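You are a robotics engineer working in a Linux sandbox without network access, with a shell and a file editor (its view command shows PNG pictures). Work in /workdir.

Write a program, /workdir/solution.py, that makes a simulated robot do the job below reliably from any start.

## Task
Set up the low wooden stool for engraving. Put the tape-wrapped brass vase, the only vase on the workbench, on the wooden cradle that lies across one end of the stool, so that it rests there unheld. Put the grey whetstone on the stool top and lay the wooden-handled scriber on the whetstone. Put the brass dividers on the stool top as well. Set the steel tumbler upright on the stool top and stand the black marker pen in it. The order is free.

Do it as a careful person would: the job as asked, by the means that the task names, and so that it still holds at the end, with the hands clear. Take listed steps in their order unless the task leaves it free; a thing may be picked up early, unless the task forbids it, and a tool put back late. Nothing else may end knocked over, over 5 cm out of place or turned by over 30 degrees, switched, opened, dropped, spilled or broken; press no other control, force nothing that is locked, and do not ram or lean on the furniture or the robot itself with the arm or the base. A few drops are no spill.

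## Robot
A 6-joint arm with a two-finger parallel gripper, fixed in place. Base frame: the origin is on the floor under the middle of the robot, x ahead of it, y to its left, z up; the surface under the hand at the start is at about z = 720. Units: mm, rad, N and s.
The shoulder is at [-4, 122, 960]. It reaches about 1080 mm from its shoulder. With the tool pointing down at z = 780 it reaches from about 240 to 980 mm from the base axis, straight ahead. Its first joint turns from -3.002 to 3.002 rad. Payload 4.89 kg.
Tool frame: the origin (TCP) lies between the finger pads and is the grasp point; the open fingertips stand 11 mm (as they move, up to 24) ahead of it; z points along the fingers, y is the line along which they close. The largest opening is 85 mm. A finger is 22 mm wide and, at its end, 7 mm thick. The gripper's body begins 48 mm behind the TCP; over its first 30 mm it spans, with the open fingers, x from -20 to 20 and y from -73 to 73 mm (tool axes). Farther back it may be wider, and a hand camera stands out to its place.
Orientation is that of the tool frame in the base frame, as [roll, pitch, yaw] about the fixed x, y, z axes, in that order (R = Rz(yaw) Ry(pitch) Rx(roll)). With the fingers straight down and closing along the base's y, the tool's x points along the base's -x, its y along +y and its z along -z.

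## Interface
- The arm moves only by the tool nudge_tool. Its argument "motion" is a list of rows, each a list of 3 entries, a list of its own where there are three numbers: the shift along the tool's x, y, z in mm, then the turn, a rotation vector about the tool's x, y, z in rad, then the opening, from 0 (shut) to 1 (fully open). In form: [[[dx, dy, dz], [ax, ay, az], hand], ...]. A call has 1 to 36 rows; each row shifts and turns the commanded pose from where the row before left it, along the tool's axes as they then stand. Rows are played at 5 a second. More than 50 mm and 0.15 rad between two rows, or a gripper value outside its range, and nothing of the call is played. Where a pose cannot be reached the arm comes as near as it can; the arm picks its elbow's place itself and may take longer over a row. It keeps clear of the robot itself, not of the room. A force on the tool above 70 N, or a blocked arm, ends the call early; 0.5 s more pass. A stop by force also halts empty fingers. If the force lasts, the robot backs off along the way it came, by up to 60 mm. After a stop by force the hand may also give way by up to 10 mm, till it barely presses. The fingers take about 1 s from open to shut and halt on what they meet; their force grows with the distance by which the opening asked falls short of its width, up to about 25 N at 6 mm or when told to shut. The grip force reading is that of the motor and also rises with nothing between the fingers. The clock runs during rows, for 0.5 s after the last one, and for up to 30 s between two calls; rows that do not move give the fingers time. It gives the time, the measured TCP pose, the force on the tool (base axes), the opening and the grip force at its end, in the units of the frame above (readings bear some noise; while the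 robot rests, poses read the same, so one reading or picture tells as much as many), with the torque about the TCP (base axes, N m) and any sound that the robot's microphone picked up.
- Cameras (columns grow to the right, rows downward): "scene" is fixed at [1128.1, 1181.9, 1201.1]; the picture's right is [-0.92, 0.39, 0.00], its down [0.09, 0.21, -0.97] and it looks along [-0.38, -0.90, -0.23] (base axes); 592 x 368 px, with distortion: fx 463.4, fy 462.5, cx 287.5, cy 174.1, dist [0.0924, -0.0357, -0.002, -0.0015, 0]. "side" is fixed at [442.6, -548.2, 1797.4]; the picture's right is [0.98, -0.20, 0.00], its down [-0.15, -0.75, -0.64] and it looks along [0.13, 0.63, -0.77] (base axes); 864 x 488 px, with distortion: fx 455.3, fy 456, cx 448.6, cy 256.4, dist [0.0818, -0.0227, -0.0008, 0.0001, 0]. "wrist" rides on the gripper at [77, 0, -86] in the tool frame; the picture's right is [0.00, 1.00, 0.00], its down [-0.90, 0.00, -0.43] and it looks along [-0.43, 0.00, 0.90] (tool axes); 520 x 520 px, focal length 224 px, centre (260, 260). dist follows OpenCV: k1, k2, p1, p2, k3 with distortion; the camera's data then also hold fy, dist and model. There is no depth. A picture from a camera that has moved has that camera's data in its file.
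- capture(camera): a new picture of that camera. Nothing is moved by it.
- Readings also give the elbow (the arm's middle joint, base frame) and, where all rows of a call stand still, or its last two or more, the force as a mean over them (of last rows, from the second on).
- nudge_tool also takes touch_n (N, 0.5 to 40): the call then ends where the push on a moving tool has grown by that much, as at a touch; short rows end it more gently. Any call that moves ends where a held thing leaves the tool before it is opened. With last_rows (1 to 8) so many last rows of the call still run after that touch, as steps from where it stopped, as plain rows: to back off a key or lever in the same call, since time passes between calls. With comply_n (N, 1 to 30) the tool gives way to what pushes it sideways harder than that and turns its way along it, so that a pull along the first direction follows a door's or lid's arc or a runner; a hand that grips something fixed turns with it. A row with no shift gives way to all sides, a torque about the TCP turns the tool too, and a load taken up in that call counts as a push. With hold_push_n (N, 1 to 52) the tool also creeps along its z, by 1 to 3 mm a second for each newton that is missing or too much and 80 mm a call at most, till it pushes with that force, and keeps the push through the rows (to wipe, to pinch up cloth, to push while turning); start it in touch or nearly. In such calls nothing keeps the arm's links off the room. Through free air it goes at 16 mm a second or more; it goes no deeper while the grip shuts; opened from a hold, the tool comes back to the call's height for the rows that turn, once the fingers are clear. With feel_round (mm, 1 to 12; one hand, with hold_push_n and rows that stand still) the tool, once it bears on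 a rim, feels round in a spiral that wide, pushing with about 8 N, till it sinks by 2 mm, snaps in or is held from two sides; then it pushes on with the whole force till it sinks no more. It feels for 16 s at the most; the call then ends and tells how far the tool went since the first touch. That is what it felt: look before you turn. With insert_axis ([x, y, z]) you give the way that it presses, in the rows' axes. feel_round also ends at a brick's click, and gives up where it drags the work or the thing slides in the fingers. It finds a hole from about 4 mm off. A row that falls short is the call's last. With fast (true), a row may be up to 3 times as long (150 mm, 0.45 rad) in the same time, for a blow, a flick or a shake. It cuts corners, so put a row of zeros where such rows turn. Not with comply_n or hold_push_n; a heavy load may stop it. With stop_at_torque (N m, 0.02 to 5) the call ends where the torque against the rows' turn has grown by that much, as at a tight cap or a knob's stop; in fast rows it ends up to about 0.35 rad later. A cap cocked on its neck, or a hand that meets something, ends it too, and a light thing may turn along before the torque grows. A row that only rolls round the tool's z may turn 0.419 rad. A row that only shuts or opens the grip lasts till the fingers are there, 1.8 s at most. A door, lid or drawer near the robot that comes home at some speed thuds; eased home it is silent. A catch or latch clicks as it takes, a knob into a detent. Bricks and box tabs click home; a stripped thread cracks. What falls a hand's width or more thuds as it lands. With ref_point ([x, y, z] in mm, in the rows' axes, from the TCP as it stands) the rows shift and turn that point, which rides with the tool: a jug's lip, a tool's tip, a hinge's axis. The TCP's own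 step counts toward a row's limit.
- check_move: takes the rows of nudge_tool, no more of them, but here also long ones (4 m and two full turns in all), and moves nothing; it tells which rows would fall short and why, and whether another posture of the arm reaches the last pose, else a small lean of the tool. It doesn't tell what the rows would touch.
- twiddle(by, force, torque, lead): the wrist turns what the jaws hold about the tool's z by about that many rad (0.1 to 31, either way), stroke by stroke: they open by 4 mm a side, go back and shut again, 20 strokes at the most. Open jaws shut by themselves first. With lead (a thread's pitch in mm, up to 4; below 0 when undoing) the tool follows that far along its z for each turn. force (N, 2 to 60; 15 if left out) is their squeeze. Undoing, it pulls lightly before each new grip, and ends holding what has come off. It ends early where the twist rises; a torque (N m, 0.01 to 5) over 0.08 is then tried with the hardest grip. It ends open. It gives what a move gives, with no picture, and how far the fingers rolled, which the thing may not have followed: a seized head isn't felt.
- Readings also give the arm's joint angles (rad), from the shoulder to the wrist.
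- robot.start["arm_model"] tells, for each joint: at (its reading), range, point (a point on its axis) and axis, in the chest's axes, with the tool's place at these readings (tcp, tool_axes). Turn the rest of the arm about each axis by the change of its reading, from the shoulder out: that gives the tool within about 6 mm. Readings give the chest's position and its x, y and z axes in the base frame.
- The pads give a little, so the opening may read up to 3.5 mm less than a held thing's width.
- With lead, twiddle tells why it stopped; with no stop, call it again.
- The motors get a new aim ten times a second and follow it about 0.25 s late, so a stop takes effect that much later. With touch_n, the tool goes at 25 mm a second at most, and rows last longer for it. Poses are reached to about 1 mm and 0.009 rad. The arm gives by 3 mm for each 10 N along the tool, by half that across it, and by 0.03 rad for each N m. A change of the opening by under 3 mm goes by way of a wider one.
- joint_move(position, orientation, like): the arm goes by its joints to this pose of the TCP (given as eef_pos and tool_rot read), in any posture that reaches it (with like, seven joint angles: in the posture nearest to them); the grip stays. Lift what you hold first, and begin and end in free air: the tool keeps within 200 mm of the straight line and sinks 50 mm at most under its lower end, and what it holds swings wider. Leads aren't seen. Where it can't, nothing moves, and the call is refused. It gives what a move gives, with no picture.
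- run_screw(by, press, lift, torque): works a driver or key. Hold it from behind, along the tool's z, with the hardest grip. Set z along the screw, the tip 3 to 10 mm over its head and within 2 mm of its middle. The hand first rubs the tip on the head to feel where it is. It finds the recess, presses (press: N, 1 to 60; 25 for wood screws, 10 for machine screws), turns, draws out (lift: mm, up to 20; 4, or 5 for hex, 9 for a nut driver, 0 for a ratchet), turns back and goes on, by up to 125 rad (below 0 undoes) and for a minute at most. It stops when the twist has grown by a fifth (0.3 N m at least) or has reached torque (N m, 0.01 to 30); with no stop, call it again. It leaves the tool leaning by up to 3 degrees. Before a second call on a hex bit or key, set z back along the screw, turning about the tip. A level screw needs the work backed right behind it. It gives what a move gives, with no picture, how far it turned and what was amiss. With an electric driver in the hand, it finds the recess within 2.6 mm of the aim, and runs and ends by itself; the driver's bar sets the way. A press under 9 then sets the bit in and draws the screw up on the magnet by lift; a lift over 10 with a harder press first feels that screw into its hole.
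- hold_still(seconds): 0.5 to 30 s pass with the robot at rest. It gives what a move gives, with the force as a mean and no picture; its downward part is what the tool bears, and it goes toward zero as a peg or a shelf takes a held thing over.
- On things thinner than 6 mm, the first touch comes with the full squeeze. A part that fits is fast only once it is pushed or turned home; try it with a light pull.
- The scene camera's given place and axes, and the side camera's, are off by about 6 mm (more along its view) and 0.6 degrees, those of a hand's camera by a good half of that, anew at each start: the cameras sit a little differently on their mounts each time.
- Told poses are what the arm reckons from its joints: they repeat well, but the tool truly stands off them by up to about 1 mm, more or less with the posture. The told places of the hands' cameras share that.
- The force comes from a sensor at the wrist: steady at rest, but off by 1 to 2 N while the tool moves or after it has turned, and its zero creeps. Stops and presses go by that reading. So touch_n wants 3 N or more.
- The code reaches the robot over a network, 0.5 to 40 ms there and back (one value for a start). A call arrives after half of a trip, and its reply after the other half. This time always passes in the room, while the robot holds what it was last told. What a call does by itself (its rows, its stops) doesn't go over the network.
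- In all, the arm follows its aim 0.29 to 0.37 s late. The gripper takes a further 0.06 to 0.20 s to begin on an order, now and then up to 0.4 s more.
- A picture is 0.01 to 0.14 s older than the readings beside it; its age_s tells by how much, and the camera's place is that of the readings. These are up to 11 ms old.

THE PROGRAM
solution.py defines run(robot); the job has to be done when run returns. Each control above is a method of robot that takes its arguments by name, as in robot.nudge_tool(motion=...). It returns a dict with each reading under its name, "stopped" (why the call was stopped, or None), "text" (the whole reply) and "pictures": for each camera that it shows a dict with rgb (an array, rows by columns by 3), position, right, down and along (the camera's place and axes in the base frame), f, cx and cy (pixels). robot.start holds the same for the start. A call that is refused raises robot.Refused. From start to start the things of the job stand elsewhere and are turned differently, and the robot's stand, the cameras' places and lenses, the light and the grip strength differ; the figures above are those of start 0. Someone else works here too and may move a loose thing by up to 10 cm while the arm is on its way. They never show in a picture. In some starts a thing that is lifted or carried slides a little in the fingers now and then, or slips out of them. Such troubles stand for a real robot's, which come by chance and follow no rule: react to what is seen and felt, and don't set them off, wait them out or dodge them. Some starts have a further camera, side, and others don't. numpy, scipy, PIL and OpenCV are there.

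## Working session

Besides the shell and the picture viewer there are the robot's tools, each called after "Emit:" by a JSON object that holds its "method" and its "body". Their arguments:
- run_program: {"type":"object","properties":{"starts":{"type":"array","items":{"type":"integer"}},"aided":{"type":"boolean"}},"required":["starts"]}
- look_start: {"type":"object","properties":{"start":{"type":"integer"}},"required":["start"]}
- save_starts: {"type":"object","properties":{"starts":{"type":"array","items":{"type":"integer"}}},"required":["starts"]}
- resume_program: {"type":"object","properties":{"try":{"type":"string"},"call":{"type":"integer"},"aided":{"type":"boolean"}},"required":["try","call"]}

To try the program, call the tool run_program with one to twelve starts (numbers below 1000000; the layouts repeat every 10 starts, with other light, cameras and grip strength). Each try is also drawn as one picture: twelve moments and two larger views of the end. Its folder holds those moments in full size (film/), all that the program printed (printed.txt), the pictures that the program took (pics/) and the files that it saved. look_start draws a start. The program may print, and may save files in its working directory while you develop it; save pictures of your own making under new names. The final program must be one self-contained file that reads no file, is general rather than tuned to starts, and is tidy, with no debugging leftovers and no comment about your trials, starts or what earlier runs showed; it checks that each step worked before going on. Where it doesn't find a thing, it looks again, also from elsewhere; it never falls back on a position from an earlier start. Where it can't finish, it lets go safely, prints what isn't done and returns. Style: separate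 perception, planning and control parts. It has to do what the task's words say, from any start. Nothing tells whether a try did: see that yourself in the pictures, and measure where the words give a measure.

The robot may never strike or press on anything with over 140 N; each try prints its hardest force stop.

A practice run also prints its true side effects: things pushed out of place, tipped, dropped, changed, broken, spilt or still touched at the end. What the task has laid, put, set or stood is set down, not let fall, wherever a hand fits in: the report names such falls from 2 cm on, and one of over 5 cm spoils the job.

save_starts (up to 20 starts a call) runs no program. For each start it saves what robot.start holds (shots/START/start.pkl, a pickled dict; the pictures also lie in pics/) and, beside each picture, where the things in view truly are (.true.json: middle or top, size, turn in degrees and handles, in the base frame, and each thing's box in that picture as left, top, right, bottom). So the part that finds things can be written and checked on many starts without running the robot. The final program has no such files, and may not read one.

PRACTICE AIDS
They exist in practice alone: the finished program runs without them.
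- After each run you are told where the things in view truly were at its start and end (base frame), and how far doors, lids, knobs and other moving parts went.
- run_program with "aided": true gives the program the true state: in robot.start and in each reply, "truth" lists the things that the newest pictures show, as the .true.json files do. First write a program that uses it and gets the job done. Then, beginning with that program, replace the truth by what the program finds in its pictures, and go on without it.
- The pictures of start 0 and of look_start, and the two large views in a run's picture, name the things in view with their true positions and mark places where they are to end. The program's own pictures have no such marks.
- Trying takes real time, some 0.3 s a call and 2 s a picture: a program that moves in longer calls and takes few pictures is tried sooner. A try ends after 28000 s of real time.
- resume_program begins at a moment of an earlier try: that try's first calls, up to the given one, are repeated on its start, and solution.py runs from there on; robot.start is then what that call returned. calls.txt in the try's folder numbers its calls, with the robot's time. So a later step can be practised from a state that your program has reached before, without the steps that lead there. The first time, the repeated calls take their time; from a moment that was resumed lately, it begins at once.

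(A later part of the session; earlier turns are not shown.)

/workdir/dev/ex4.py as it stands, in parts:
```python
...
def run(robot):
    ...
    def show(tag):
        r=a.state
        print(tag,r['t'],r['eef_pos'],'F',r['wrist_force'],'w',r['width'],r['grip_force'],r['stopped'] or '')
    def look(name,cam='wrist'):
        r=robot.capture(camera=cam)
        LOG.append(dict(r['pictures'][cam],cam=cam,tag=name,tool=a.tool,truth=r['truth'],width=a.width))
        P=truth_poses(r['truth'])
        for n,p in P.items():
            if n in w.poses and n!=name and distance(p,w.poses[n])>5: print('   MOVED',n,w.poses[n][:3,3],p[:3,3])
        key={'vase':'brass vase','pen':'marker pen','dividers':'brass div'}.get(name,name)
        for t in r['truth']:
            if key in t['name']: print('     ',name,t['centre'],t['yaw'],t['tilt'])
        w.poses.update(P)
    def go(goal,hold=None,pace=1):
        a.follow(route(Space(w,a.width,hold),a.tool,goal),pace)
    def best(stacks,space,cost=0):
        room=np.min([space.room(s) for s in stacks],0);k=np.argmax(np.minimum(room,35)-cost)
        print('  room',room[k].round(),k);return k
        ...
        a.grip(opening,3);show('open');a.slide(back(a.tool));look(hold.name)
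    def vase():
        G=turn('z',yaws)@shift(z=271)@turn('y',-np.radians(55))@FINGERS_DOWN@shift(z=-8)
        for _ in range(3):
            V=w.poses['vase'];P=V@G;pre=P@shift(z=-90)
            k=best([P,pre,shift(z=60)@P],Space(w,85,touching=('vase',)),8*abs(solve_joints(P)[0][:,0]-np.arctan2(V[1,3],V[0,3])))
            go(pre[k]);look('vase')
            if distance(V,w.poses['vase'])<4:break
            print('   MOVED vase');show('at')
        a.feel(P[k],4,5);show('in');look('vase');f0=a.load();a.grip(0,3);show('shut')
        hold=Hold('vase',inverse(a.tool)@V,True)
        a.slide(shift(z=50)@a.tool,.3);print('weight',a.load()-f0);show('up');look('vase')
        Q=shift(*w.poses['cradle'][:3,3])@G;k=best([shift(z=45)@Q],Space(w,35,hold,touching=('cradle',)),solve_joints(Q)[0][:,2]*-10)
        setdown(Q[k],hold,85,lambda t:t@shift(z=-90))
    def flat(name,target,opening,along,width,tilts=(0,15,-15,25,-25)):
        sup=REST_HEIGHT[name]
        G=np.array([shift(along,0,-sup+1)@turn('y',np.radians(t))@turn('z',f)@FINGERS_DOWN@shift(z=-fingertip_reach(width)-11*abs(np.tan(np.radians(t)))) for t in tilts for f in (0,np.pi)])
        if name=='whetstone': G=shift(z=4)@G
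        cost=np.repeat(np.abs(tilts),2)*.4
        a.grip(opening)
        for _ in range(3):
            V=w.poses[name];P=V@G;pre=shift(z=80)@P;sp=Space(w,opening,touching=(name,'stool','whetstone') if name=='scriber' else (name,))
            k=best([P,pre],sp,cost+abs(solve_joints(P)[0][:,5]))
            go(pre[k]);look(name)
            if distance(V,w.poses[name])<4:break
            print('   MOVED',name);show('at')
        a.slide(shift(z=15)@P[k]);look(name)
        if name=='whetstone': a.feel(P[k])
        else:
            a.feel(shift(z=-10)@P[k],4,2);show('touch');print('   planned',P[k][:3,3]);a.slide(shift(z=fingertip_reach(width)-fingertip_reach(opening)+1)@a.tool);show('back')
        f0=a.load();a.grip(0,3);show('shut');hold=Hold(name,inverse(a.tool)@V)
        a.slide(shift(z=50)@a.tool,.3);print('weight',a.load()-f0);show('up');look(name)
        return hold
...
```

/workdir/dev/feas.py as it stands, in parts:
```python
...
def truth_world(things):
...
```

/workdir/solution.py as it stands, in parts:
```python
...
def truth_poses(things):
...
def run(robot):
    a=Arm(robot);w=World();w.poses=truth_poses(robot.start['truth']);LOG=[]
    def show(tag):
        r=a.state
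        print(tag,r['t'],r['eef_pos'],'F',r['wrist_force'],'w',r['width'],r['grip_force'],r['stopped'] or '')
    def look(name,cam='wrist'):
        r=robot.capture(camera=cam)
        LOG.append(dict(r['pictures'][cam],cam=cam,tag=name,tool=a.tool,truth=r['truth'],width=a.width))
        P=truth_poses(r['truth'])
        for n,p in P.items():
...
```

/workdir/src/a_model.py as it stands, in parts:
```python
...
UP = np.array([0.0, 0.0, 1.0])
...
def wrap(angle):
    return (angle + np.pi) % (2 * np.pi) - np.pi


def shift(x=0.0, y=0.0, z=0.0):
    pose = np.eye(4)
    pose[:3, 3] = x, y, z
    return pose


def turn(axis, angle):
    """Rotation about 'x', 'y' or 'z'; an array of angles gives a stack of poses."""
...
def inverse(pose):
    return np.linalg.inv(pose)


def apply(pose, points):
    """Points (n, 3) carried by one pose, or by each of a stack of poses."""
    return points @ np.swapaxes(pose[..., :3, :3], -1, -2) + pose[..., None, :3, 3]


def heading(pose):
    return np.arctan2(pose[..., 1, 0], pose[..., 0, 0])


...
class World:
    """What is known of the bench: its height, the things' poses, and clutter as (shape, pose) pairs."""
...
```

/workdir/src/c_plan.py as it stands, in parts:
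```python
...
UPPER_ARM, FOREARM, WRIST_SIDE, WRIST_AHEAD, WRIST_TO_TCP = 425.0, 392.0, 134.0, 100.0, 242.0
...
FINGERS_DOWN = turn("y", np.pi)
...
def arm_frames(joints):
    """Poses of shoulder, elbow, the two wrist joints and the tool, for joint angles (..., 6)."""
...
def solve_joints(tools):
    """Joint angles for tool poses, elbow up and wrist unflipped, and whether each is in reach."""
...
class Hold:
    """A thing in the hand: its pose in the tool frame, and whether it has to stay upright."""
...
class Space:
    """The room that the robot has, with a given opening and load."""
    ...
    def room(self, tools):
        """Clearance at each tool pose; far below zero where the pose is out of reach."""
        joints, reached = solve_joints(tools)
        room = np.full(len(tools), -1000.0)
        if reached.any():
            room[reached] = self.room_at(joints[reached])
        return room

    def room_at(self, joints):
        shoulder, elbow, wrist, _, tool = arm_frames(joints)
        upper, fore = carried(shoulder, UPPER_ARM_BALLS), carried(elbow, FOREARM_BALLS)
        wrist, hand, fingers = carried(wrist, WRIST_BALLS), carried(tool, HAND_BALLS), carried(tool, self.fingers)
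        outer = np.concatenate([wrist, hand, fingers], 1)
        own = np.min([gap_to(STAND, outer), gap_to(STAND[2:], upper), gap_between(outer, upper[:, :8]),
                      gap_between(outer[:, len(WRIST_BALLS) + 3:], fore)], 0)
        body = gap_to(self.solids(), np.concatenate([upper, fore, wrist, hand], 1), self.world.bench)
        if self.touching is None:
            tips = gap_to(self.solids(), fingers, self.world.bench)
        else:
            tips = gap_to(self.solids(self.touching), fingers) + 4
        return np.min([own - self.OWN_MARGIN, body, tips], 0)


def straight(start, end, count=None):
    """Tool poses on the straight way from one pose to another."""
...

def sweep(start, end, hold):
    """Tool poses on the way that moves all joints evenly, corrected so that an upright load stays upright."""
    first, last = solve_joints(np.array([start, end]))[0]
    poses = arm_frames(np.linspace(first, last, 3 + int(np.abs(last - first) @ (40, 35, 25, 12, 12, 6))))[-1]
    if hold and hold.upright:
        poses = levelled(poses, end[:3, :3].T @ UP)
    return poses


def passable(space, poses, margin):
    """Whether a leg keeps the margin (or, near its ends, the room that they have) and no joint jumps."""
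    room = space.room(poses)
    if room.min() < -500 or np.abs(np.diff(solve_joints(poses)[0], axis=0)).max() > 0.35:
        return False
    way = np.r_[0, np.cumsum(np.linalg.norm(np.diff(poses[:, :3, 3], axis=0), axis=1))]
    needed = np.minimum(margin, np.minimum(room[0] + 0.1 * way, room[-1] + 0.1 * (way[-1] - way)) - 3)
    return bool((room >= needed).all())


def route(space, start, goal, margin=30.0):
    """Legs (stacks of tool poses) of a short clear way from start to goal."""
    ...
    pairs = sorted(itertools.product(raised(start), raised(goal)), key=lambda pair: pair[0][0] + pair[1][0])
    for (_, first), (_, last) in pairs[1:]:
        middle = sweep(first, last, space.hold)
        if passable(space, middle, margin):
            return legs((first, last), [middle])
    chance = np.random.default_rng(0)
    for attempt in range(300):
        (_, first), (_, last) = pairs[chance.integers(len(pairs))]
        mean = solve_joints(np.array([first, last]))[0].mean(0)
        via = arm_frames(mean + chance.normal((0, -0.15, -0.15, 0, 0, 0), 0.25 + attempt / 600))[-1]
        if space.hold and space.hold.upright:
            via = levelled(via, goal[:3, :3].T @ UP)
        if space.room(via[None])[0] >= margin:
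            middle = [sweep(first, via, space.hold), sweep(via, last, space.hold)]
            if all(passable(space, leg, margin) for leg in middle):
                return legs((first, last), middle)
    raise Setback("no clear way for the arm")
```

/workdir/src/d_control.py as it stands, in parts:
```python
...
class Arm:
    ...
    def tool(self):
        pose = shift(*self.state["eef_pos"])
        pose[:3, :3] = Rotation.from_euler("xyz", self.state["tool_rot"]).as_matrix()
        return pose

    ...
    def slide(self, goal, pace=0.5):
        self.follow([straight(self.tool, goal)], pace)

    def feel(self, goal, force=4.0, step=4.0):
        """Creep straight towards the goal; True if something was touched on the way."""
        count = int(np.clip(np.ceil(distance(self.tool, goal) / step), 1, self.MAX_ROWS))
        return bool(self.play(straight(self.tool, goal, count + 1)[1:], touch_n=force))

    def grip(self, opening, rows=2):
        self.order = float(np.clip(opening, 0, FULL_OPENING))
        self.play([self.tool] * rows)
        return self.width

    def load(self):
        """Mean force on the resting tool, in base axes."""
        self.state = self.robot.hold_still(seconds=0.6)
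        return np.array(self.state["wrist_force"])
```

Emit:
{"method": "run_program", "body": {"starts": [0], "aided": true}}

```text
start 0: the program crashed; ended at 6 s after 2 calls; force stops 0; side effects: none; picture: runs/005_start0/film.png
truly, at the start (base frame, mm): tape-wrapped brass vase middle [374.0, -169.0, 856.0], turned -136.0 degrees; wooden vase cradle middle [999.0, 157.0, 994.0], turned 90.0 degrees; whetstone middle [404.0, 274.0, 732.0], turned 59.0 degrees; stool top top [760.0, 146.0, 975.0], turned 90.0 degrees; engraving scriber middle [853.0, 212.0, 980.0], turned -170.0 degrees; brass dividers middle [401.0, 104.0, 724.0], turned -16.0 degrees; steel tumbler middle [772.0, 630.0, 781.0], turned -57.0 degrees; marker pen middle [419.0, 423.0, 728.0], turned -180.0 degrees
truly, at the end (base frame, mm): tape-wrapped brass vase middle [374.0, -169.0, 856.0], turned -136.0 degrees; wooden vase cradle middle [999.0, 157.0, 994.0], turned 90.0 degrees; whetstone middle [404.0, 274.0, 732.0], turned 59.0 degrees; stool top top [760.0, 146.0, 975.0], turned 90.0 degrees; engraving scriber middle [853.0, 212.0, 980.0], turned -170.0 degrees; brass dividers middle [401.0, 104.0, 724.0], turned -16.0 degrees; steel tumbler middle [772.0, 630.0, 781.0], turned -57.0 degrees; marker pen middle [419.0, 423.0, 728.0], turned -180.0 degrees; dividers leg middle [367.0, 110.0, 724.0], turned to 0.0 degrees (shut 0.0, open 70.0); fluted vase crown middle [778.0, -151.0, 758.0], turned 100.0 degrees
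truly, parts that move: dividers leg turns from 0 (shut) to 70 (open) degrees: 0 at the start, 0 to 0 on the way, 0 at the end
-----
  room 41.0 1
Traceback (most recent call last):
  File "solution.py", line 559, in run
    try: f()
         ~^^
  File "solution.py", line 501, in vase
    go(pre[k]);look('vase')
               ~~~~^^^^^^^^
  File "solution.py", line 479, in look
    P=truth_poses(r['truth'])
  File "solution.py", line 461, in truth_poses
    n=t['name'];c=t.get('centre',t.get('top'));y=np.radians(t['yaw'])
                                                            ~^^^^^^^
KeyError: 'yaw'
```

```bash
cd /workdir; sed -i "s/y=np.radians(t\['yaw'\])/y=np.radians(t.get('yaw',0))/; s/print('     ',name,t\['centre'\],t\['yaw'\],t\['tilt'\])/print('     ',name,t['centre'],t.get('yaw'),t.get('tilt'))/" dev/ex4.py; cat src/a_model.py src/c_plan.py src/d_control.py dev/ex4.py > solution.py
```

```text
(no output)
```

Emit:
{"method": "run_program", "body": {"starts": [0], "aided": true}}

```text
start 0: the program crashed; ended at 19 s after 11 calls; force stops 0; side effects: vase is still touched; picture: runs/006_start0/film.png
truly, at the start (base frame, mm): tape-wrapped brass vase middle [374.0, -169.0, 856.0], turned -136.0 degrees; wooden vase cradle middle [999.0, 157.0, 994.0], turned 90.0 degrees; whetstone middle [404.0, 274.0, 732.0], turned 59.0 degrees; stool top top [760.0, 146.0, 975.0], turned 90.0 degrees; engraving scriber middle [853.0, 212.0, 980.0], turned -170.0 degrees; brass dividers middle [401.0, 104.0, 724.0], turned -16.0 degrees; steel tumbler middle [772.0, 630.0, 781.0], turned -57.0 degrees; marker pen middle [419.0, 423.0, 728.0], turned -180.0 degrees
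truly, at the end (base frame, mm): tape-wrapped brass vase middle [376.0, -168.0, 898.0], turned -137.0 degrees; wooden vase cradle middle [999.0, 157.0, 994.0], turned 90.0 degrees; whetstone middle [404.0, 274.0, 732.0], turned 59.0 degrees; stool top top [760.0, 146.0, 975.0], turned 90.0 degrees; engraving scriber middle [853.0, 212.0, 980.0], turned -170.0 degrees; brass dividers middle [401.0, 104.0, 724.0], turned -16.0 degrees; steel tumbler middle [772.0, 630.0, 781.0], turned -57.0 degrees; marker pen middle [419.0, 423.0, 728.0], turned -180.0 degrees; dividers leg middle [367.0, 110.0, 724.0], turned to 0.0 degrees (shut 0.0, open 70.0)
truly, parts that move: dividers leg turns from 0 (shut) to 70 (open) degrees: 0 at the start, 0 to 0 on the way, 0 at the end
-----
  room 41.0 1
      vase [374.0, -169.0, 856.0] -136.0 0
in 10.1 [380.6, -167.8, 994.9] F [0.0, 0.1, 0.2] w 85.2 0.1 
      vase [374.0, -169.0, 856.0] -136.0 0
shut 13.3 [379.9, -168.0, 997.7] F [-2.2, 0.9, 11.5] w 39.2 23.3 
weight [-0.4 -0.2 -5.7]
up 16.2 [380.5, -168.4, 1045.2] F [-0.4, 0.0, -5.6] w 33.2 24.5 
      vase [376.0, -168.0, 898.0] -137.0 1
  room 80.0 19
SETBACK no clear way for the arm 0.4, 0.0, -5.6]
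mean force: [-0.38, 0.2, -5.41]
moment: [-0.02, 0.0, 0.01]
width: 33.2
grip_force: 24.5
joint angles: [-0.51, 0.175, 0.0, 1.705, 1.051, 2.11, 2.697]
elbow: [128.0, -29.7, 1378.0]
chest position: [0.2, -0.2, 960.0]
chest axes: [[1.0, 0.0, -0.0001], [0.0, 1.0, 0.0], [0.0001, 0.0, 1.0]]
at 16.2 [380.5, -168.4, 1045.2] F [-0.4, 0.0, -5.6] w 33.2 24.5 
       [376.0, -168.0, 898.0] -137.0 1
       [999.0, 157.0, 994.0] 90.0 0
       [404.0, 274.0, 732.0] 59.0 0
Traceback (most recent call last):
  File "solution.py", line 559, in run
    try: f()
         ~^^
  File "solution.py", line 508, in vase
    setdown(Q[k],hold,85,lambda t:t@shift(z=-90))
    ~~~~~~~^^^^^^^^^^^^^^^^^^^^^^^^^^^^^^^^^^^^^^
  File "solution.py", line 493, in setdown
    go(shift(z=45)@goal,hold,.6);show('over');look(hold.name)
    ~~^^^^^^^^^^^^^^^^^^^^^^^^^^
  File "solution.py", line 487, in go
    a.follow(route(Space(w,a.width,hold),a.tool,goal),pace)
             ~~~~~^^^^^^^^^^^^^^^^^^^^^^^^^^^^^^^^^^^
  File "solution.py", line 372, in route
    raise Setback("no clear way for the arm")
<run_path>.Setback: no clear way for the arm

During handling of the above exception, another exception occurred:

Traceback (most recent call last):
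  File "solution.py", line 561, in run
    print('SETBACK',e,a.state['text'][-300:]);show('at');a.load();look('','scene');print(a.state['truth']);a.grip(60);a.slide(shift(z=50)@a.tool)
                                                                  ~~~~^^^^^^^^^^^^
  File "solution.py", line 484, in look
    if key in t['name']: print('     ',name,t['centre'],t.get('yaw'),t.get('tilt'))
                                            ~^^^^^^^^^^
KeyError: 'centre'
```

```bash
cd /workdir; cut -c1-260 runs/006_start0/printed.txt | head -70
```

```text
-----
  room 41.0 1
      vase [374.0, -169.0, 856.0] -136.0 0
in 10.1 [380.6, -167.8, 994.9] F [0.0, 0.1, 0.2] w 85.2 0.1 
      vase [374.0, -169.0, 856.0] -136.0 0
shut 13.3 [379.9, -168.0, 997.7] F [-2.2, 0.9, 11.5] w 39.2 23.3 
weight [-0.4 -0.2 -5.7]
up 16.2 [380.5, -168.4, 1045.2] F [-0.4, 0.0, -5.6] w 33.2 24.5 
      vase [376.0, -168.0, 898.0] -137.0 1
  room 80.0 19
SETBACK no clear way for the arm 0.4, 0.0, -5.6]
mean force: [-0.38, 0.2, -5.41]
moment: [-0.02, 0.0, 0.01]
width: 33.2
grip_force: 24.5
joint angles: [-0.51, 0.175, 0.0, 1.705, 1.051, 2.11, 2.697]
elbow: [128.0, -29.7, 1378.0]
chest position: [0.2, -0.2, 960.0]
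chest axes: [[1.0, 0.0, -0.0001], [0.0, 1.0, 0.0], [0.0001, 0.0, 1.0]]
at 16.2 [380.5, -168.4, 1045.2] F [-0.4, 0.0, -5.6] w 33.2 24.5 
       [376.0, -168.0, 898.0] -137.0 1
       [999.0, 157.0, 994.0] 90.0 0
       [404.0, 274.0, 732.0] 59.0 0
Traceback (most recent call last):
  File "solution.py", line 559, in run
    try: f()
         ~^^
  File "solution.py", line 508, in vase
    setdown(Q[k],hold,85,lambda t:t@shift(z=-90))
    ~~~~~~~^^^^^^^^^^^^^^^^^^^^^^^^^^^^^^^^^^^^^^
  File "solution.py", line 493, in setdown
    go(shift(z=45)@goal,hold,.6);show('over');look(hold.name)
    ~~^^^^^^^^^^^^^^^^^^^^^^^^^^
  File "solution.py", line 487, in go
    a.follow(route(Space(w,a.width,hold),a.tool,goal),pace)
             ~~~~~^^^^^^^^^^^^^^^^^^^^^^^^^^^^^^^^^^^
  File "solution.py", line 372, in route
    raise Setback("no clear way for the arm")
<run_path>.Setback: no clear way for the arm

During handling of the above exception, another exception occurred:

Traceback (most recent call last):
  File "solution.py", line 561, in run
    print('SETBACK',e,a.state['text'][-300:]);show('at');a.load();look('','scene');print(a.state['truth']);a.grip(60);a.slide(shift(z=50)@a.tool)
                                                                  ~~~~^^^^^^^^^^^^
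  File "solution.py", line 484, in look
    if key in t['name']: print('     ',name,t['centre'],t.get('yaw'),t.get('tilt'))
                                            ~^^^^^^^^^^
KeyError: 'centre'
```

```bash
cd /workdir; python3 - <<'E'
s=open('dev/ex4.py').read()
i=s.index("    def vase():")
open('dev/ex5.py','w').write(s[:i].replace("t['centre'],t.get('yaw')","t.get('centre'),t.get('yaw')")+'''
    V=w.poses['vase']
    G=lambda y,h,th:V@turn('z',y)@shift(z=h)@turn('y',-np.radians(90-th))@FINGERS_DOWN@shift(z=-8)
    sp=Space(w,70,touching=('vase',))
    k=best([G(yaws,281,0),G(yaws,281,0)@shift(z=-70),G(yaws,250,0)],sp)
    y=yaws[k];a.grip(70);go(G(y,281,0)@shift(z=-70));look('vase')
    for h in (281,278,275,272,269,266,263,260,256,250):
        a.slide(G(y,h,0));a.grip(0,3);show(f'edge {h-11}');
        if h in (272,256):look('vase');look('vase','side')
        a.grip(70)
    look('vase')
    for h in (272,266,258):
        a.slide(G(y,h,0));a.grip(0,3);show(f'edge {h-11}');a.slide(shift(z=30)@a.tool,.2);show('up');look('vase');a.load();a.load();look('vase')
        a.feel(shift(z=-40)@a.tool,3,2);a.grip(70);look('vase')
    pickle.dump(LOG,open('log.pkl','wb'))
''')
E
cat src/a_model.py src/c_plan.py src/d_control.py dev/ex5.py > solution.py
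```

```text
(no output)
```

Emit:
{"method": "run_program", "body": {"starts": [4], "aided": true}}

```text
start 4: the program crashed; ended at 1 s after 1 calls; force stops 0; side effects: none; picture: runs/007_start4/film.png
truly, at the start (base frame, mm): tape-wrapped brass vase middle [459.0, -156.0, 856.0], turned 114.0 degrees; wooden vase cradle middle [999.0, 208.0, 994.0], turned 90.0 degrees; whetstone middle [340.0, 458.0, 732.0], turned 103.0 degrees; stool top top [760.0, 196.0, 975.0], turned 90.0 degrees; engraving scriber middle [853.0, 262.0, 980.0], turned -170.0 degrees; brass dividers middle [366.0, 127.0, 724.0], turned -18.0 degrees; steel tumbler middle [705.0, 586.0, 781.0], turned -157.0 degrees; marker pen middle [419.0, 473.0, 728.0], turned -180.0 degrees
truly, at the end (base frame, mm): tape-wrapped brass vase middle [459.0, -156.0, 856.0], turned 114.0 degrees; wooden vase cradle middle [999.0, 208.0, 994.0], turned 90.0 degrees; whetstone middle [340.0, 458.0, 732.0], turned 103.0 degrees; stool top top [760.0, 196.0, 975.0], turned 90.0 degrees; engraving scriber middle [853.0, 262.0, 980.0], turned -170.0 degrees; brass dividers middle [366.0, 127.0, 724.0], turned -18.0 degrees; steel tumbler middle [705.0, 586.0, 781.0], turned -157.0 degrees; marker pen middle [419.0, 473.0, 728.0], turned -180.0 degrees
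  room -1000.0 0
Traceback (most recent call last):
  File "solution.py", line 501, in run
    y=yaws[k];a.grip(70);go(G(y,281,0)@shift(z=-70));look('vase')
                         ~~^^^^^^^^^^^^^^^^^^^^^^^^^
  File "solution.py", line 487, in go
    a.follow(route(Space(w,a.width,hold),a.tool,goal),pace)
             ~~~~~^^^^^^^^^^^^^^^^^^^^^^^^^^^^^^^^^^^
  File "solution.py", line 372, in route
    raise Setback("no clear way for the arm")
<run_path>.Setback: no clear way for the arm
```

```bash
cd /workdir; python3 - <<'E'
s=open('src/c_plan.py').read()
i=s.index("def sweep(");j=s.index("def passable(")
s=s[:i]+'''def sweep(start, end, hold):
    """Tool poses from start to end: all joints move evenly, or, with an upright load, the hand only yaws."""
    first, last = solve_joints(np.array([start, end]))[0]
    count = 3 + int(np.abs(last - first) @ (40, 35, 25, 12, 12, 6))
    poses = arm_frames(np.linspace(first, last, count))[-1]
    if hold and hold.upright:
        wrists = apply(poses, -WRIST_TO_TCP * UP[None])[:, 0]
        by_joints = (last[0] - last[5]) - (first[0] - first[5])
        yaw = by_joints + wrap(heading(end @ inverse(start)) - by_joints)
        poses = turn("z", np.linspace(0, yaw, count)) @ straight(start, turn("z", -yaw) @ end, count)
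        poses[:, :3, 3] = wrists + WRIST_TO_TCP * poses[:, :3, 2]
    return poses


'''+s[j:]
i=s.index("        mean = solve_joints(np.array([first, last]))");j=s.index("        if space.room(via[None])")
s=s[:i]+'''        between = sweep(first, last, space.hold)
        via = between[int(len(between) * chance.uniform(0.2, 0.8))].copy()
        via[:3, :3] = turn("z", chance.normal(0, 0.5))[:3, :3] @ via[:3, :3]
        via[:3, 3] += chance.normal((0, 0, 60), 50 + attempt / 3)
'''+s[j:]
open('src/c_plan.py','w').write(s)
s=open('dev/ex4.py').read().replace("t['centre'],t.get('yaw')","t.get('centre'),t.get('yaw')")
open('dev/ex4.py','w').write(s)
i=s.index("    def flat(")
open('dev/ex5.py','w').write(s[:i]+'''
    vase()
    V=w.poses['vase']
    G=lambda y,h,th:V@turn('z',y)@shift(z=h)@turn('y',-np.radians(90-th))@FINGERS_DOWN@shift(z=-8)
    y=0.1;a.grip(70);go(G(y,281,0)@shift(z=-70));look('vase')
    for h in (281,278,275,272,269,266,263,260,256,250):
        a.slide(G(y,h,0));a.grip(0,3);show(f'edge {h-11}');
        if h in (272,256):look('vase');look('vase','side')
        a.grip(70)
    look('vase')
    for h in (272,266,258):
        a.slide(G(y,h,0));a.grip(0,3);show(f'edge {h-11}');a.slide(shift(z=30)@a.tool,.2);show('up');look('vase');a.load();a.load();look('vase')
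        a.feel(shift(z=-40)@a.tool,3,2);a.grip(70);look('vase')
    pickle.dump(LOG,open('log.pkl','wb'))
''')
E
cat src/a_model.py src/c_plan.py src/d_control.py dev/ex5.py > solution.py
```

```text
(no output)
```

Emit:
{"method": "run_program", "body": {"starts": [4], "aided": true}}

```text
start 4: the program crashed; ended at 16 s after 9 calls; force stops 0; side effects: vase is still touched; picture: runs/008_start4/film.png
truly, at the start (base frame, mm): tape-wrapped brass vase middle [459.0, -156.0, 856.0], turned 114.0 degrees; wooden vase cradle middle [999.0, 208.0, 994.0], turned 90.0 degrees; whetstone middle [340.0, 458.0, 732.0], turned 103.0 degrees; stool top top [760.0, 196.0, 975.0], turned 90.0 degrees; engraving scriber middle [853.0, 262.0, 980.0], turned -170.0 degrees; brass dividers middle [366.0, 127.0, 724.0], turned -18.0 degrees; steel tumbler middle [705.0, 586.0, 781.0], turned -157.0 degrees; marker pen middle [419.0, 473.0, 728.0], turned -180.0 degrees
truly, at the end (base frame, mm): tape-wrapped brass vase middle [463.0, -156.0, 900.0], turned 117.0 degrees; wooden vase cradle middle [999.0, 208.0, 994.0], turned 90.0 degrees; whetstone middle [340.0, 458.0, 732.0], turned 103.0 degrees; stool top top [760.0, 196.0, 975.0], turned 90.0 degrees; engraving scriber middle [853.0, 262.0, 980.0], turned -170.0 degrees; brass dividers middle [366.0, 127.0, 724.0], turned -18.0 degrees; steel tumbler middle [705.0, 586.0, 781.0], turned -157.0 degrees; marker pen middle [419.0, 473.0, 728.0], turned -180.0 degrees; fluted vase crown middle [778.0, -101.0, 758.0], turned 100.0 degrees
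truly, parts that move: dividers leg turns from 0 (shut) to 70 (open) degrees: 0 at the start, 0 to 0 on the way, 0 at the end
  room 40.0 2
      vase [459.0, -156.0, 856.0] 114.0 0
in 10.1 [465.3, -153.7, 996.0] F [0.7, -0.1, -0.2] w 85.3 0.1 
      vase [459.0, -156.0, 856.0] 114.0 0
shut 13.3 [464.8, -154.4, 1000.0] F [-4.3, 0.3, 13.7] w 36.9 20.8 
weight [-0.3 -0.3 -5.4]
up 16.3 [465.2, -154.2, 1045.9] F [0.3, -0.5, -5.4] w 32.8 20.4 
      vase [463.0, -156.0, 900.0] 117.0 0
  room 76.0 19
Traceback (most recent call last):
  File "solution.py", line 515, in run
    vase()
    ~~~~^^
  File "solution.py", line 513, in vase
    setdown(Q[k],hold,85,lambda t:t@shift(z=-90))
    ~~~~~~~^^^^^^^^^^^^^^^^^^^^^^^^^^^^^^^^^^^^^^
  File "solution.py", line 498, in setdown
    go(shift(z=45)@goal,hold,.6);show('over');look(hold.name)
    ~~^^^^^^^^^^^^^^^^^^^^^^^^^^
  File "solution.py", line 492, in go
    a.follow(route(Space(w,a.width,hold),a.tool,goal),pace)
             ~~~~~^^^^^^^^^^^^^^^^^^^^^^^^^^^^^^^^^^^
  File "solution.py", line 377, in route
    raise Setback("no clear way for the arm")
<run_path>.Setback: no clear way for the arm
```

```bash
cd /workdir; cut -c1-260 runs/008_start4/printed.txt | head -24
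```

```text
  room 40.0 2
      vase [459.0, -156.0, 856.0] 114.0 0
in 10.1 [465.3, -153.7, 996.0] F [0.7, -0.1, -0.2] w 85.3 0.1 
      vase [459.0, -156.0, 856.0] 114.0 0
shut 13.3 [464.8, -154.4, 1000.0] F [-4.3, 0.3, 13.7] w 36.9 20.8 
weight [-0.3 -0.3 -5.4]
up 16.3 [465.2, -154.2, 1045.9] F [0.3, -0.5, -5.4] w 32.8 20.4 
      vase [463.0, -156.0, 900.0] 117.0 0
  room 76.0 19
Traceback (most recent call last):
  File "solution.py", line 515, in run
    vase()
    ~~~~^^
  File "solution.py", line 513, in vase
    setdown(Q[k],hold,85,lambda t:t@shift(z=-90))
    ~~~~~~~^^^^^^^^^^^^^^^^^^^^^^^^^^^^^^^^^^^^^^
  File "solution.py", line 498, in setdown
    go(shift(z=45)@goal,hold,.6);show('over');look(hold.name)
    ~~^^^^^^^^^^^^^^^^^^^^^^^^^^
  File "solution.py", line 492, in go
```

```bash
cd /workdir; cat > dev/dbg1.py <<'E'
exec(open('dev/feas.py').read().split("if __name__")[0])
w=truth_world(load(4));V=w.poses['vase']
G=lambda V,y:V@turn('z',np.radians(y))@shift(z=271)@turn('y',-np.radians(55))@FINGERS_DOWN@shift(z=-8)
A=G(V,-160);hold=Hold('vase',inverse(A)@V,True);sp=Space(w,33,hold)
B=shift(z=45)@G(shift(*w.poses['cradle'][:3,3]),10)
print(sp.room(np.array([shift(z=z)@A for z in range(50,450,40)])),sp.room(B[None]))
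P=sweep(shift(z=350)@A,B,hold);print(np.c_[solve_joints(P)[0],P[:,:3,3],sp.room(P)][::4])
E
python3 dev/dbg1.py
```

```text
[   39.54    39.54    39.54    39.28    34.58    29.61    24.28    14.18    -1.87 -1000.  ] [45.]
[[  -0.37    0.45    0.53    0.17    2.14    2.68  465.16 -153.76 1345.09    7.13]
 [  -0.35    0.48    0.51    0.23    2.23    2.57  492.9  -173.18 1344.22    6.96]
 [  -0.33    0.5     0.5     0.32    2.32    2.44  523.77 -189.68 1343.76    8.93]
 [  -0.31    0.51    0.51    0.44    2.39    2.29  557.33 -202.73 1343.64   12.31]
 [  -0.29    0.51    0.54    0.6     2.45    2.13  593.09 -211.89 1343.81   12.24]
 [  -0.27    0.51    0.59    0.8     2.5     1.93  630.48 -216.78 1344.22   12.59]
 [  -0.24    0.5     0.64    1.02    2.53    1.72  668.91 -217.11 1344.79   17.1 ]
 [  -0.22    0.51    0.67    1.24    2.53    1.5   707.72 -212.66 1345.47   16.83]
 [  -0.2     0.53    0.69    1.45    2.51    1.28  746.25 -203.32 1346.19   18.  ]
 [  -0.18    0.56    0.68    1.63    2.47    1.08  783.82 -189.08 1346.88   20.57]
 [  -0.16    0.59    0.66    1.78    2.41    0.91  819.75 -170.03 1347.47   24.4 ]
 [  -0.14    0.63    0.62    1.89    2.34    0.75  853.4  -146.35 1347.89   28.78]
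 [  -0.12    0.67    0.58    1.97    2.26    0.62  884.14 -118.3  1348.08   32.93]
 [  -0.1     0.7     0.53    2.03    2.18    0.51  911.4   -86.27 1347.97   37.65]
 [  -0.08    0.73    0.5     2.08    2.08    0.4   934.66  -50.68 1347.5    42.81]
 [  -0.05    0.75    0.46    2.11    1.98    0.31  953.48  -12.06 1346.59   48.28]
 [  -0.03    0.77    0.44    2.13    1.88    0.23  967.51   29.01 1345.19   53.96]
 [  -0.01    0.78    0.43    2.15    1.78    0.15  976.45   71.92 1343.24   54.65]
 [   0.01    0.78    0.44    2.17    1.68    0.08  980.15  115.98 1340.69   52.1 ]
 [   0.03    0.78    0.45    2.19    1.57    0.    978.5   160.53 1337.49   48.9 ]
 [   0.05    0.77    0.48    2.2     1.47   -0.07  971.55  204.86 1333.59   45.  ]]
```

```bash
cd /workdir; sed -i 's/return np.min(\[own - self.OWN_MARGIN, body, tips\], 0)/return np.min([4 * (own - self.OWN_MARGIN), body, tips], 0)/' src/c_plan.py; cat >> dev/ex5.py <<'E'
    rng=np.random.default_rng(1);out=[]
    e=World(bench=0);sp=Space(e,70);q0=np.array([0.3,-.2,1.6,1.4,1.57,0]);go(arm_frames(q0)[-1])
    while len(out)<120:
        q=rng.uniform([-.8,-1,1.2,-1,.3,-2.9],[1.2,1.2,2.85,4.6,2.84,2.9])
        if arm_frames(q)[-1][2,3]<725 or sp.room_at(q[None])[0]>-20: continue
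        Q=np.linspace(q0,q,37)[1:];P=arm_frames(Q)[-1]
        st=inverse(np.array([a.tool,*P[:-1]]))@P
        rows=[[s[:3,3].tolist(),Rotation.from_matrix(s[:3,:3]).as_rotvec().tolist(),70/85] for s in st]
        try: out.append((Q,robot.check_move(motion=rows)['text']))
        except robot.Refused as ex: out.append((Q,'REF '+str(ex)))
    pickle.dump(out,open('check.pkl','wb'))
E
cat src/a_model.py src/c_plan.py src/d_control.py dev/ex5.py > solution.py; cat >> dev/dbg1.py <<'E'
t=time.time();print([len(l) for l in route(sp,shift(z=50)@A,B)],time.time()-t)
E
python3 dev/dbg1.py | tail -1
```

```text
[19, 92] 0.15195584297180176
```

Emit:
{"method": "run_program", "body": {"starts": [4], "aided": true}}

```text
start 4: the program crashed; ended at 67 s after 39 calls; force stops 0; side effects: none; picture: runs/009_start4/film.png
truly, at the start (base frame, mm): tape-wrapped brass vase middle [459.0, -156.0, 856.0], turned 114.0 degrees; wooden vase cradle middle [999.0, 208.0, 994.0], turned 90.0 degrees; whetstone middle [340.0, 458.0, 732.0], turned 103.0 degrees; stool top top [760.0, 196.0, 975.0], turned 90.0 degrees; engraving scriber middle [853.0, 262.0, 980.0], turned -170.0 degrees; brass dividers middle [366.0, 127.0, 724.0], turned -18.0 degrees; steel tumbler middle [705.0, 586.0, 781.0], turned -157.0 degrees; marker pen middle [419.0, 473.0, 728.0], turned -180.0 degrees
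truly, at the end (base frame, mm): tape-wrapped brass vase middle [974.0, 206.0, 1149.0], turned -88.0 degrees; wooden vase cradle middle [999.0, 208.0, 994.0], turned 90.0 degrees; whetstone middle [340.0, 458.0, 732.0], turned 103.0 degrees; stool top top [760.0, 196.0, 975.0], turned 90.0 degrees; engraving scriber middle [853.0, 262.0, 980.0], turned -170.0 degrees; brass dividers middle [366.0, 127.0, 724.0], turned -18.0 degrees; steel tumbler middle [705.0, 586.0, 781.0], turned -157.0 degrees; marker pen middle [419.0, 473.0, 728.0], turned -180.0 degrees; sliding cradle bar middle [1027.0, 206.0, 994.0], slid to 0.0 (shut 0.0, open 35.0); grey cord middle [940.0, 109.0, 993.0]; neck end cradle nut middle [1047.0, 296.0, 994.0], turned to 0.0 degrees (shut 0.0, open 10080.0); foot end cradle nut middle [1047.0, 113.0, 994.0], turned to 0.0 degrees (shut 0.0, open 10080.0); low work stool middle [830.0, 196.0, 853.0], turned 90.0 degrees
truly, parts that move: dividers leg turns from 0 (shut) to 70 (open) degrees: 0 at the start, 0 to 0 on the way, 0 at the end; sliding cradle bar slides from 0 (shut) to 35 (open) mm: -0 at the start, -0 to -0 on the way, 0 at the end; foot end cradle nut turns from 0 (shut) to 10080 (open) degrees: 0 at the start, 0 to 0 on the way, 0 at the end; neck end cradle nut turns from 0 (shut) to 10080 (open) degrees: 0 at the start, 0 to 0 on the way, 0 at the end
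  room 41.0 3
      vase [459.0, -156.0, 856.0] 114.0 0
in 9.7 [464.2, -153.4, 995.2] F [0.6, -0.3, 0.4] w 85.3 0.1 
      vase [459.0, -156.0, 856.0] 114.0 0
shut 12.9 [464.2, -153.3, 999.3] F [-3.7, -0.9, 12.9] w 36.9 20.4 
weight [-0.2 -0.1 -6.2]
up 15.9 [464.2, -153.7, 1045.2] F [0.5, -0.3, -5.9] w 32.8 19.9 
      vase [462.0, -154.0, 900.0] 113.0 0
  room 77.0 19
over 27.5 [973.0, 204.9, 1332.8] F [2.7, -0.2, -11.8] w 32.8 20.3 
      vase [975.0, 204.0, 1187.0] -88.0 0
touch 31.0 [971.6, 205.1, 1295.6] F [1.4, 0.1, -2.9] w 32.8 20.2 stopped in row 6: the force on the tool changed by as much as was asked; the commanded pose now lies on the row's line, as far along as the tool got
      vase [974.0, 206.0, 1150.0] -88.0 0
open 33.1 [971.5, 204.8, 1295.6] F [0.4, -0.8, -0.6] w 85.3 0.0 
      vase [975.0, 207.0, 1149.0] -88.0 0
      vase [975.0, 207.0, 1149.0] -88.0 0
edge 270 42.6 [967.2, 206.2, 1293.8] F [0.9, -1.3, -0.4] w 33.3 20.8 
edge 267 47.7 [967.2, 206.3, 1290.8] F [-0.3, -1.6, 1.6] w 33.3 20.2 
edge 264 52.5 [966.9, 206.2, 1288.3] F [0.5, -0.6, 2.2] w 33.3 20.9 
edge 261 57.6 [966.1, 206.1, 1288.3] F [0.3, 0.3, 6.2] w 33.3 21.0 
      vase [974.0, 206.0, 1149.0] -88.0 0
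      vase [974.0, 206.0, 1149.0] -88.0 0
edge 258 62.9 [966.7, 205.7, 1282.1] F [1.6, -1.0, 8.4] w 39.5 20.1 
Traceback (most recent call last):
  File "solution.py", line 520, in run
    a.slide(G(y,h,0));a.grip(0,3);show(f'edge {h-11}');
    ~~~~~~~^^^^^^^^^^
  File "solution.py", line 443, in slide
    self.follow([straight(self.tool, goal)], pace)
    ~~~~~~~~~~~^^^^^^^^^^^^^^^^^^^^^^^^^^^^^^^^^^^
  File "solution.py", line 440, in follow
    raise Setback("a move fell short")
<run_path>.Setback: a move fell short
```

```bash
cd /workdir; cut -c1-260 runs/009_start4/printed.txt | head -24; python3 -c "
import pickle
for Q,t in pickle.load(open('runs/009_start4/check.pkl','rb'))[:12]: print(Q[-1].round(2),t[:300])"
```

```text
  room 41.0 3
      vase [459.0, -156.0, 856.0] 114.0 0
in 9.7 [464.2, -153.4, 995.2] F [0.6, -0.3, 0.4] w 85.3 0.1 
      vase [459.0, -156.0, 856.0] 114.0 0
shut 12.9 [464.2, -153.3, 999.3] F [-3.7, -0.9, 12.9] w 36.9 20.4 
weight [-0.2 -0.1 -6.2]
up 15.9 [464.2, -153.7, 1045.2] F [0.5, -0.3, -5.9] w 32.8 19.9 
      vase [462.0, -154.0, 900.0] 113.0 0
  room 77.0 19
over 27.5 [973.0, 204.9, 1332.8] F [2.7, -0.2, -11.8] w 32.8 20.3 
      vase [975.0, 204.0, 1187.0] -88.0 0
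touch 31.0 [971.6, 205.1, 1295.6] F [1.4, 0.1, -2.9] w 32.8 20.2 stopped in row 6: the force on the tool changed by as much as was asked; the commanded pose now lies on the row's line, as far along as the tool got
      vase [974.0, 206.0, 1150.0] -88.0 0
open 33.1 [971.5, 204.8, 1295.6] F [0.4, -0.8, -0.6] w 85.3 0.0 
      vase [975.0, 207.0, 1149.0] -88.0 0
      vase [975.0, 207.0, 1149.0] -88.0 0
edge 270 42.6 [967.2, 206.2, 1293.8] F [0.9, -1.3, -0.4] w 33.3 20.8 
edge 267 47.7 [967.2, 206.3, 1290.8] F [-0.3, -1.6, 1.6] w 33.3 20.2 
edge 264 52.5 [966.9, 206.2, 1288.3] F [0.5, -0.6, 2.2] w 33.3 20.9 
edge 261 57.6 [966.1, 206.1, 1288.3] F [0.3, 0.3, 6.2] w 33.3 21.0 
      vase [974.0, 206.0, 1149.0] -88.0 0
      vase [974.0, 206.0, 1149.0] -88.0 0
edge 258 62.9 [966.7, 205.7, 1282.1] F [1.6, -1.0, 8.4] w 39.5 20.1 
Traceback (most recent call last):Traceback (most recent call last):
  File "<string>", line 3, in <module>
    for Q,t in pickle.load(open('runs/009_start4/check.pkl','rb'))[:12]: print(Q[-1].round(2),t[:300])
                           ~~~~^^^^^^^^^^^^^^^^^^^^^^^^^^^^^^^^^^
FileNotFoundError: [Errno 2] No such file or directory: 'runs/009_start4/check.pkl'
```

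```bash
cd /workdir; tail -12 runs/009_start4/calls.txt; python3 - <<'E'
s=open('dev/ex5.py').read()
i=s.index("    vase()\n");j=s.index("    rng=np.random")
open('dev/ex6.py','w').write(s[:i].replace("w.poses=truth_poses(robot.start['truth'])","w.poses=truth_poses(robot.start.get('truth',[]))")+'''
    print(robot.start['text'])
    V=shift(974,206,1012.5)
    G=lambda y,h,th:V@turn('z',y)@shift(z=h)@turn('y',-np.radians(90-th))@FINGERS_DOWN@shift(z=-8)
    try: a.slide(G(.1,266,0))
    except Setback as e: print(e)
    print(a.state['text']);look('vase');look('vase','side')
    a.slide(a.tool@shift(z=-100));w.poses={}
'''+s[j:])
E
cat src/a_model.py src/c_plan.py src/d_control.py dev/ex6.py > solution.py
```

```text
28 50.6 s nudge_tool
29 52.5 s nudge_tool
30 54.2 s nudge_tool
31 55.5 s nudge_tool
32 57.6 s nudge_tool
33 57.6 s capture
34 57.6 s capture
35 59.7 s nudge_tool
36 61.0 s nudge_tool
37 62.9 s nudge_tool
38 65.6 s nudge_tool
39 66.9 s nudge_tool
```

Emit:
{"method": "resume_program", "body": {"try": "009_start4", "call": 38, "aided": true}}

```text
start 4: the program ran to its end; ended at 75 s after 125 calls; force stops 0; side effects: none; picture: runs/010_start4/film.png
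truly, at the start (base frame, mm): tape-wrapped brass vase middle [459.0, -156.0, 856.0], turned 114.0 degrees; wooden vase cradle middle [999.0, 208.0, 994.0], turned 90.0 degrees; whetstone middle [340.0, 458.0, 732.0], turned 103.0 degrees; stool top top [760.0, 196.0, 975.0], turned 90.0 degrees; engraving scriber middle [853.0, 262.0, 980.0], turned -170.0 degrees; brass dividers middle [366.0, 127.0, 724.0], turned -18.0 degrees; steel tumbler middle [705.0, 586.0, 781.0], turned -157.0 degrees; marker pen middle [419.0, 473.0, 728.0], turned -180.0 degrees
truly, at the end (base frame, mm): tape-wrapped brass vase middle [974.0, 206.0, 1149.0], turned -88.0 degrees; wooden vase cradle middle [999.0, 208.0, 994.0], turned 90.0 degrees; whetstone middle [340.0, 458.0, 732.0], turned 103.0 degrees; stool top top [760.0, 196.0, 975.0], turned 90.0 degrees; engraving scriber middle [853.0, 262.0, 980.0], turned -170.0 degrees; brass dividers middle [366.0, 127.0, 724.0], turned -18.0 degrees; steel tumbler middle [705.0, 586.0, 781.0], turned -157.0 degrees; marker pen middle [419.0, 473.0, 728.0], turned -180.0 degrees
truly, parts that move: dividers leg turns from 0 (shut) to 70 (open) degrees: 0 at the start, 0 to 0 on the way, 0 at the end; sliding cradle bar slides from 0 (shut) to 35 (open) mm: -0 at the start, -0 to -0 on the way, 0 at the end; foot end cradle nut turns from 0 (shut) to 10080 (open) degrees: 0 at the start, 0 to 0 on the way, 0 at the end; neck end cradle nut turns from 0 (shut) to 10080 (open) degrees: 0 at the start, 0 to 0 on the way, 0 at the end
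t: 65.6
eef_pos: [966.5, 205.8, 1285.2]
tool_rot: [0.421, 1.565, 0.531]
wrist_force: [-0.1, -0.3, 0.4]
mean force: [-0.01, -0.86, 1.31]
moment: [0.03, 0.11, 0.0]
width: 69.9
grip_force: 0.1
joint angles: [0.068, 0.764, 0.0, 1.019, 3.36, 1.529, 0.003]
elbow: [353.2, 27.1, 1267.0]
joints allow a turn about the tool's z of: [2.967, -2.967]
chest position: [-0.0, -0.0, 959.9]
chest axes: [[1.0, 0.0, 0.0], [0.0, 1.0, 0.0], [0.0, 0.0, 1.0]]
t: 66.9
eef_pos: [967.4, 205.5, 1270.9]
tool_rot: [2.702, 1.56, 2.796]
wrist_force: [-0.1, -1.3, -0.3]
moment: [0.05, 0.0, 0.16]
width: 69.9
grip_force: 0.1
joint angles: [0.073, 0.77, 0.0, 1.037, 3.37, 1.552, 0.003]
elbow: [355.0, 28.9, 1264.9]
joints allow a turn about the tool's z of: [2.967, -2.967]
chest position: [-0.0, -0.0, 959.9]
chest axes: [[1.0, 0.0, 0.0], [0.0, 1.0, 0.0], [0.0, 0.0, 1.0]]
      vase [974.0, 206.0, 1149.0] -88.0 0
      vase [974.0, 206.0, 1149.0] -88.0 0
```

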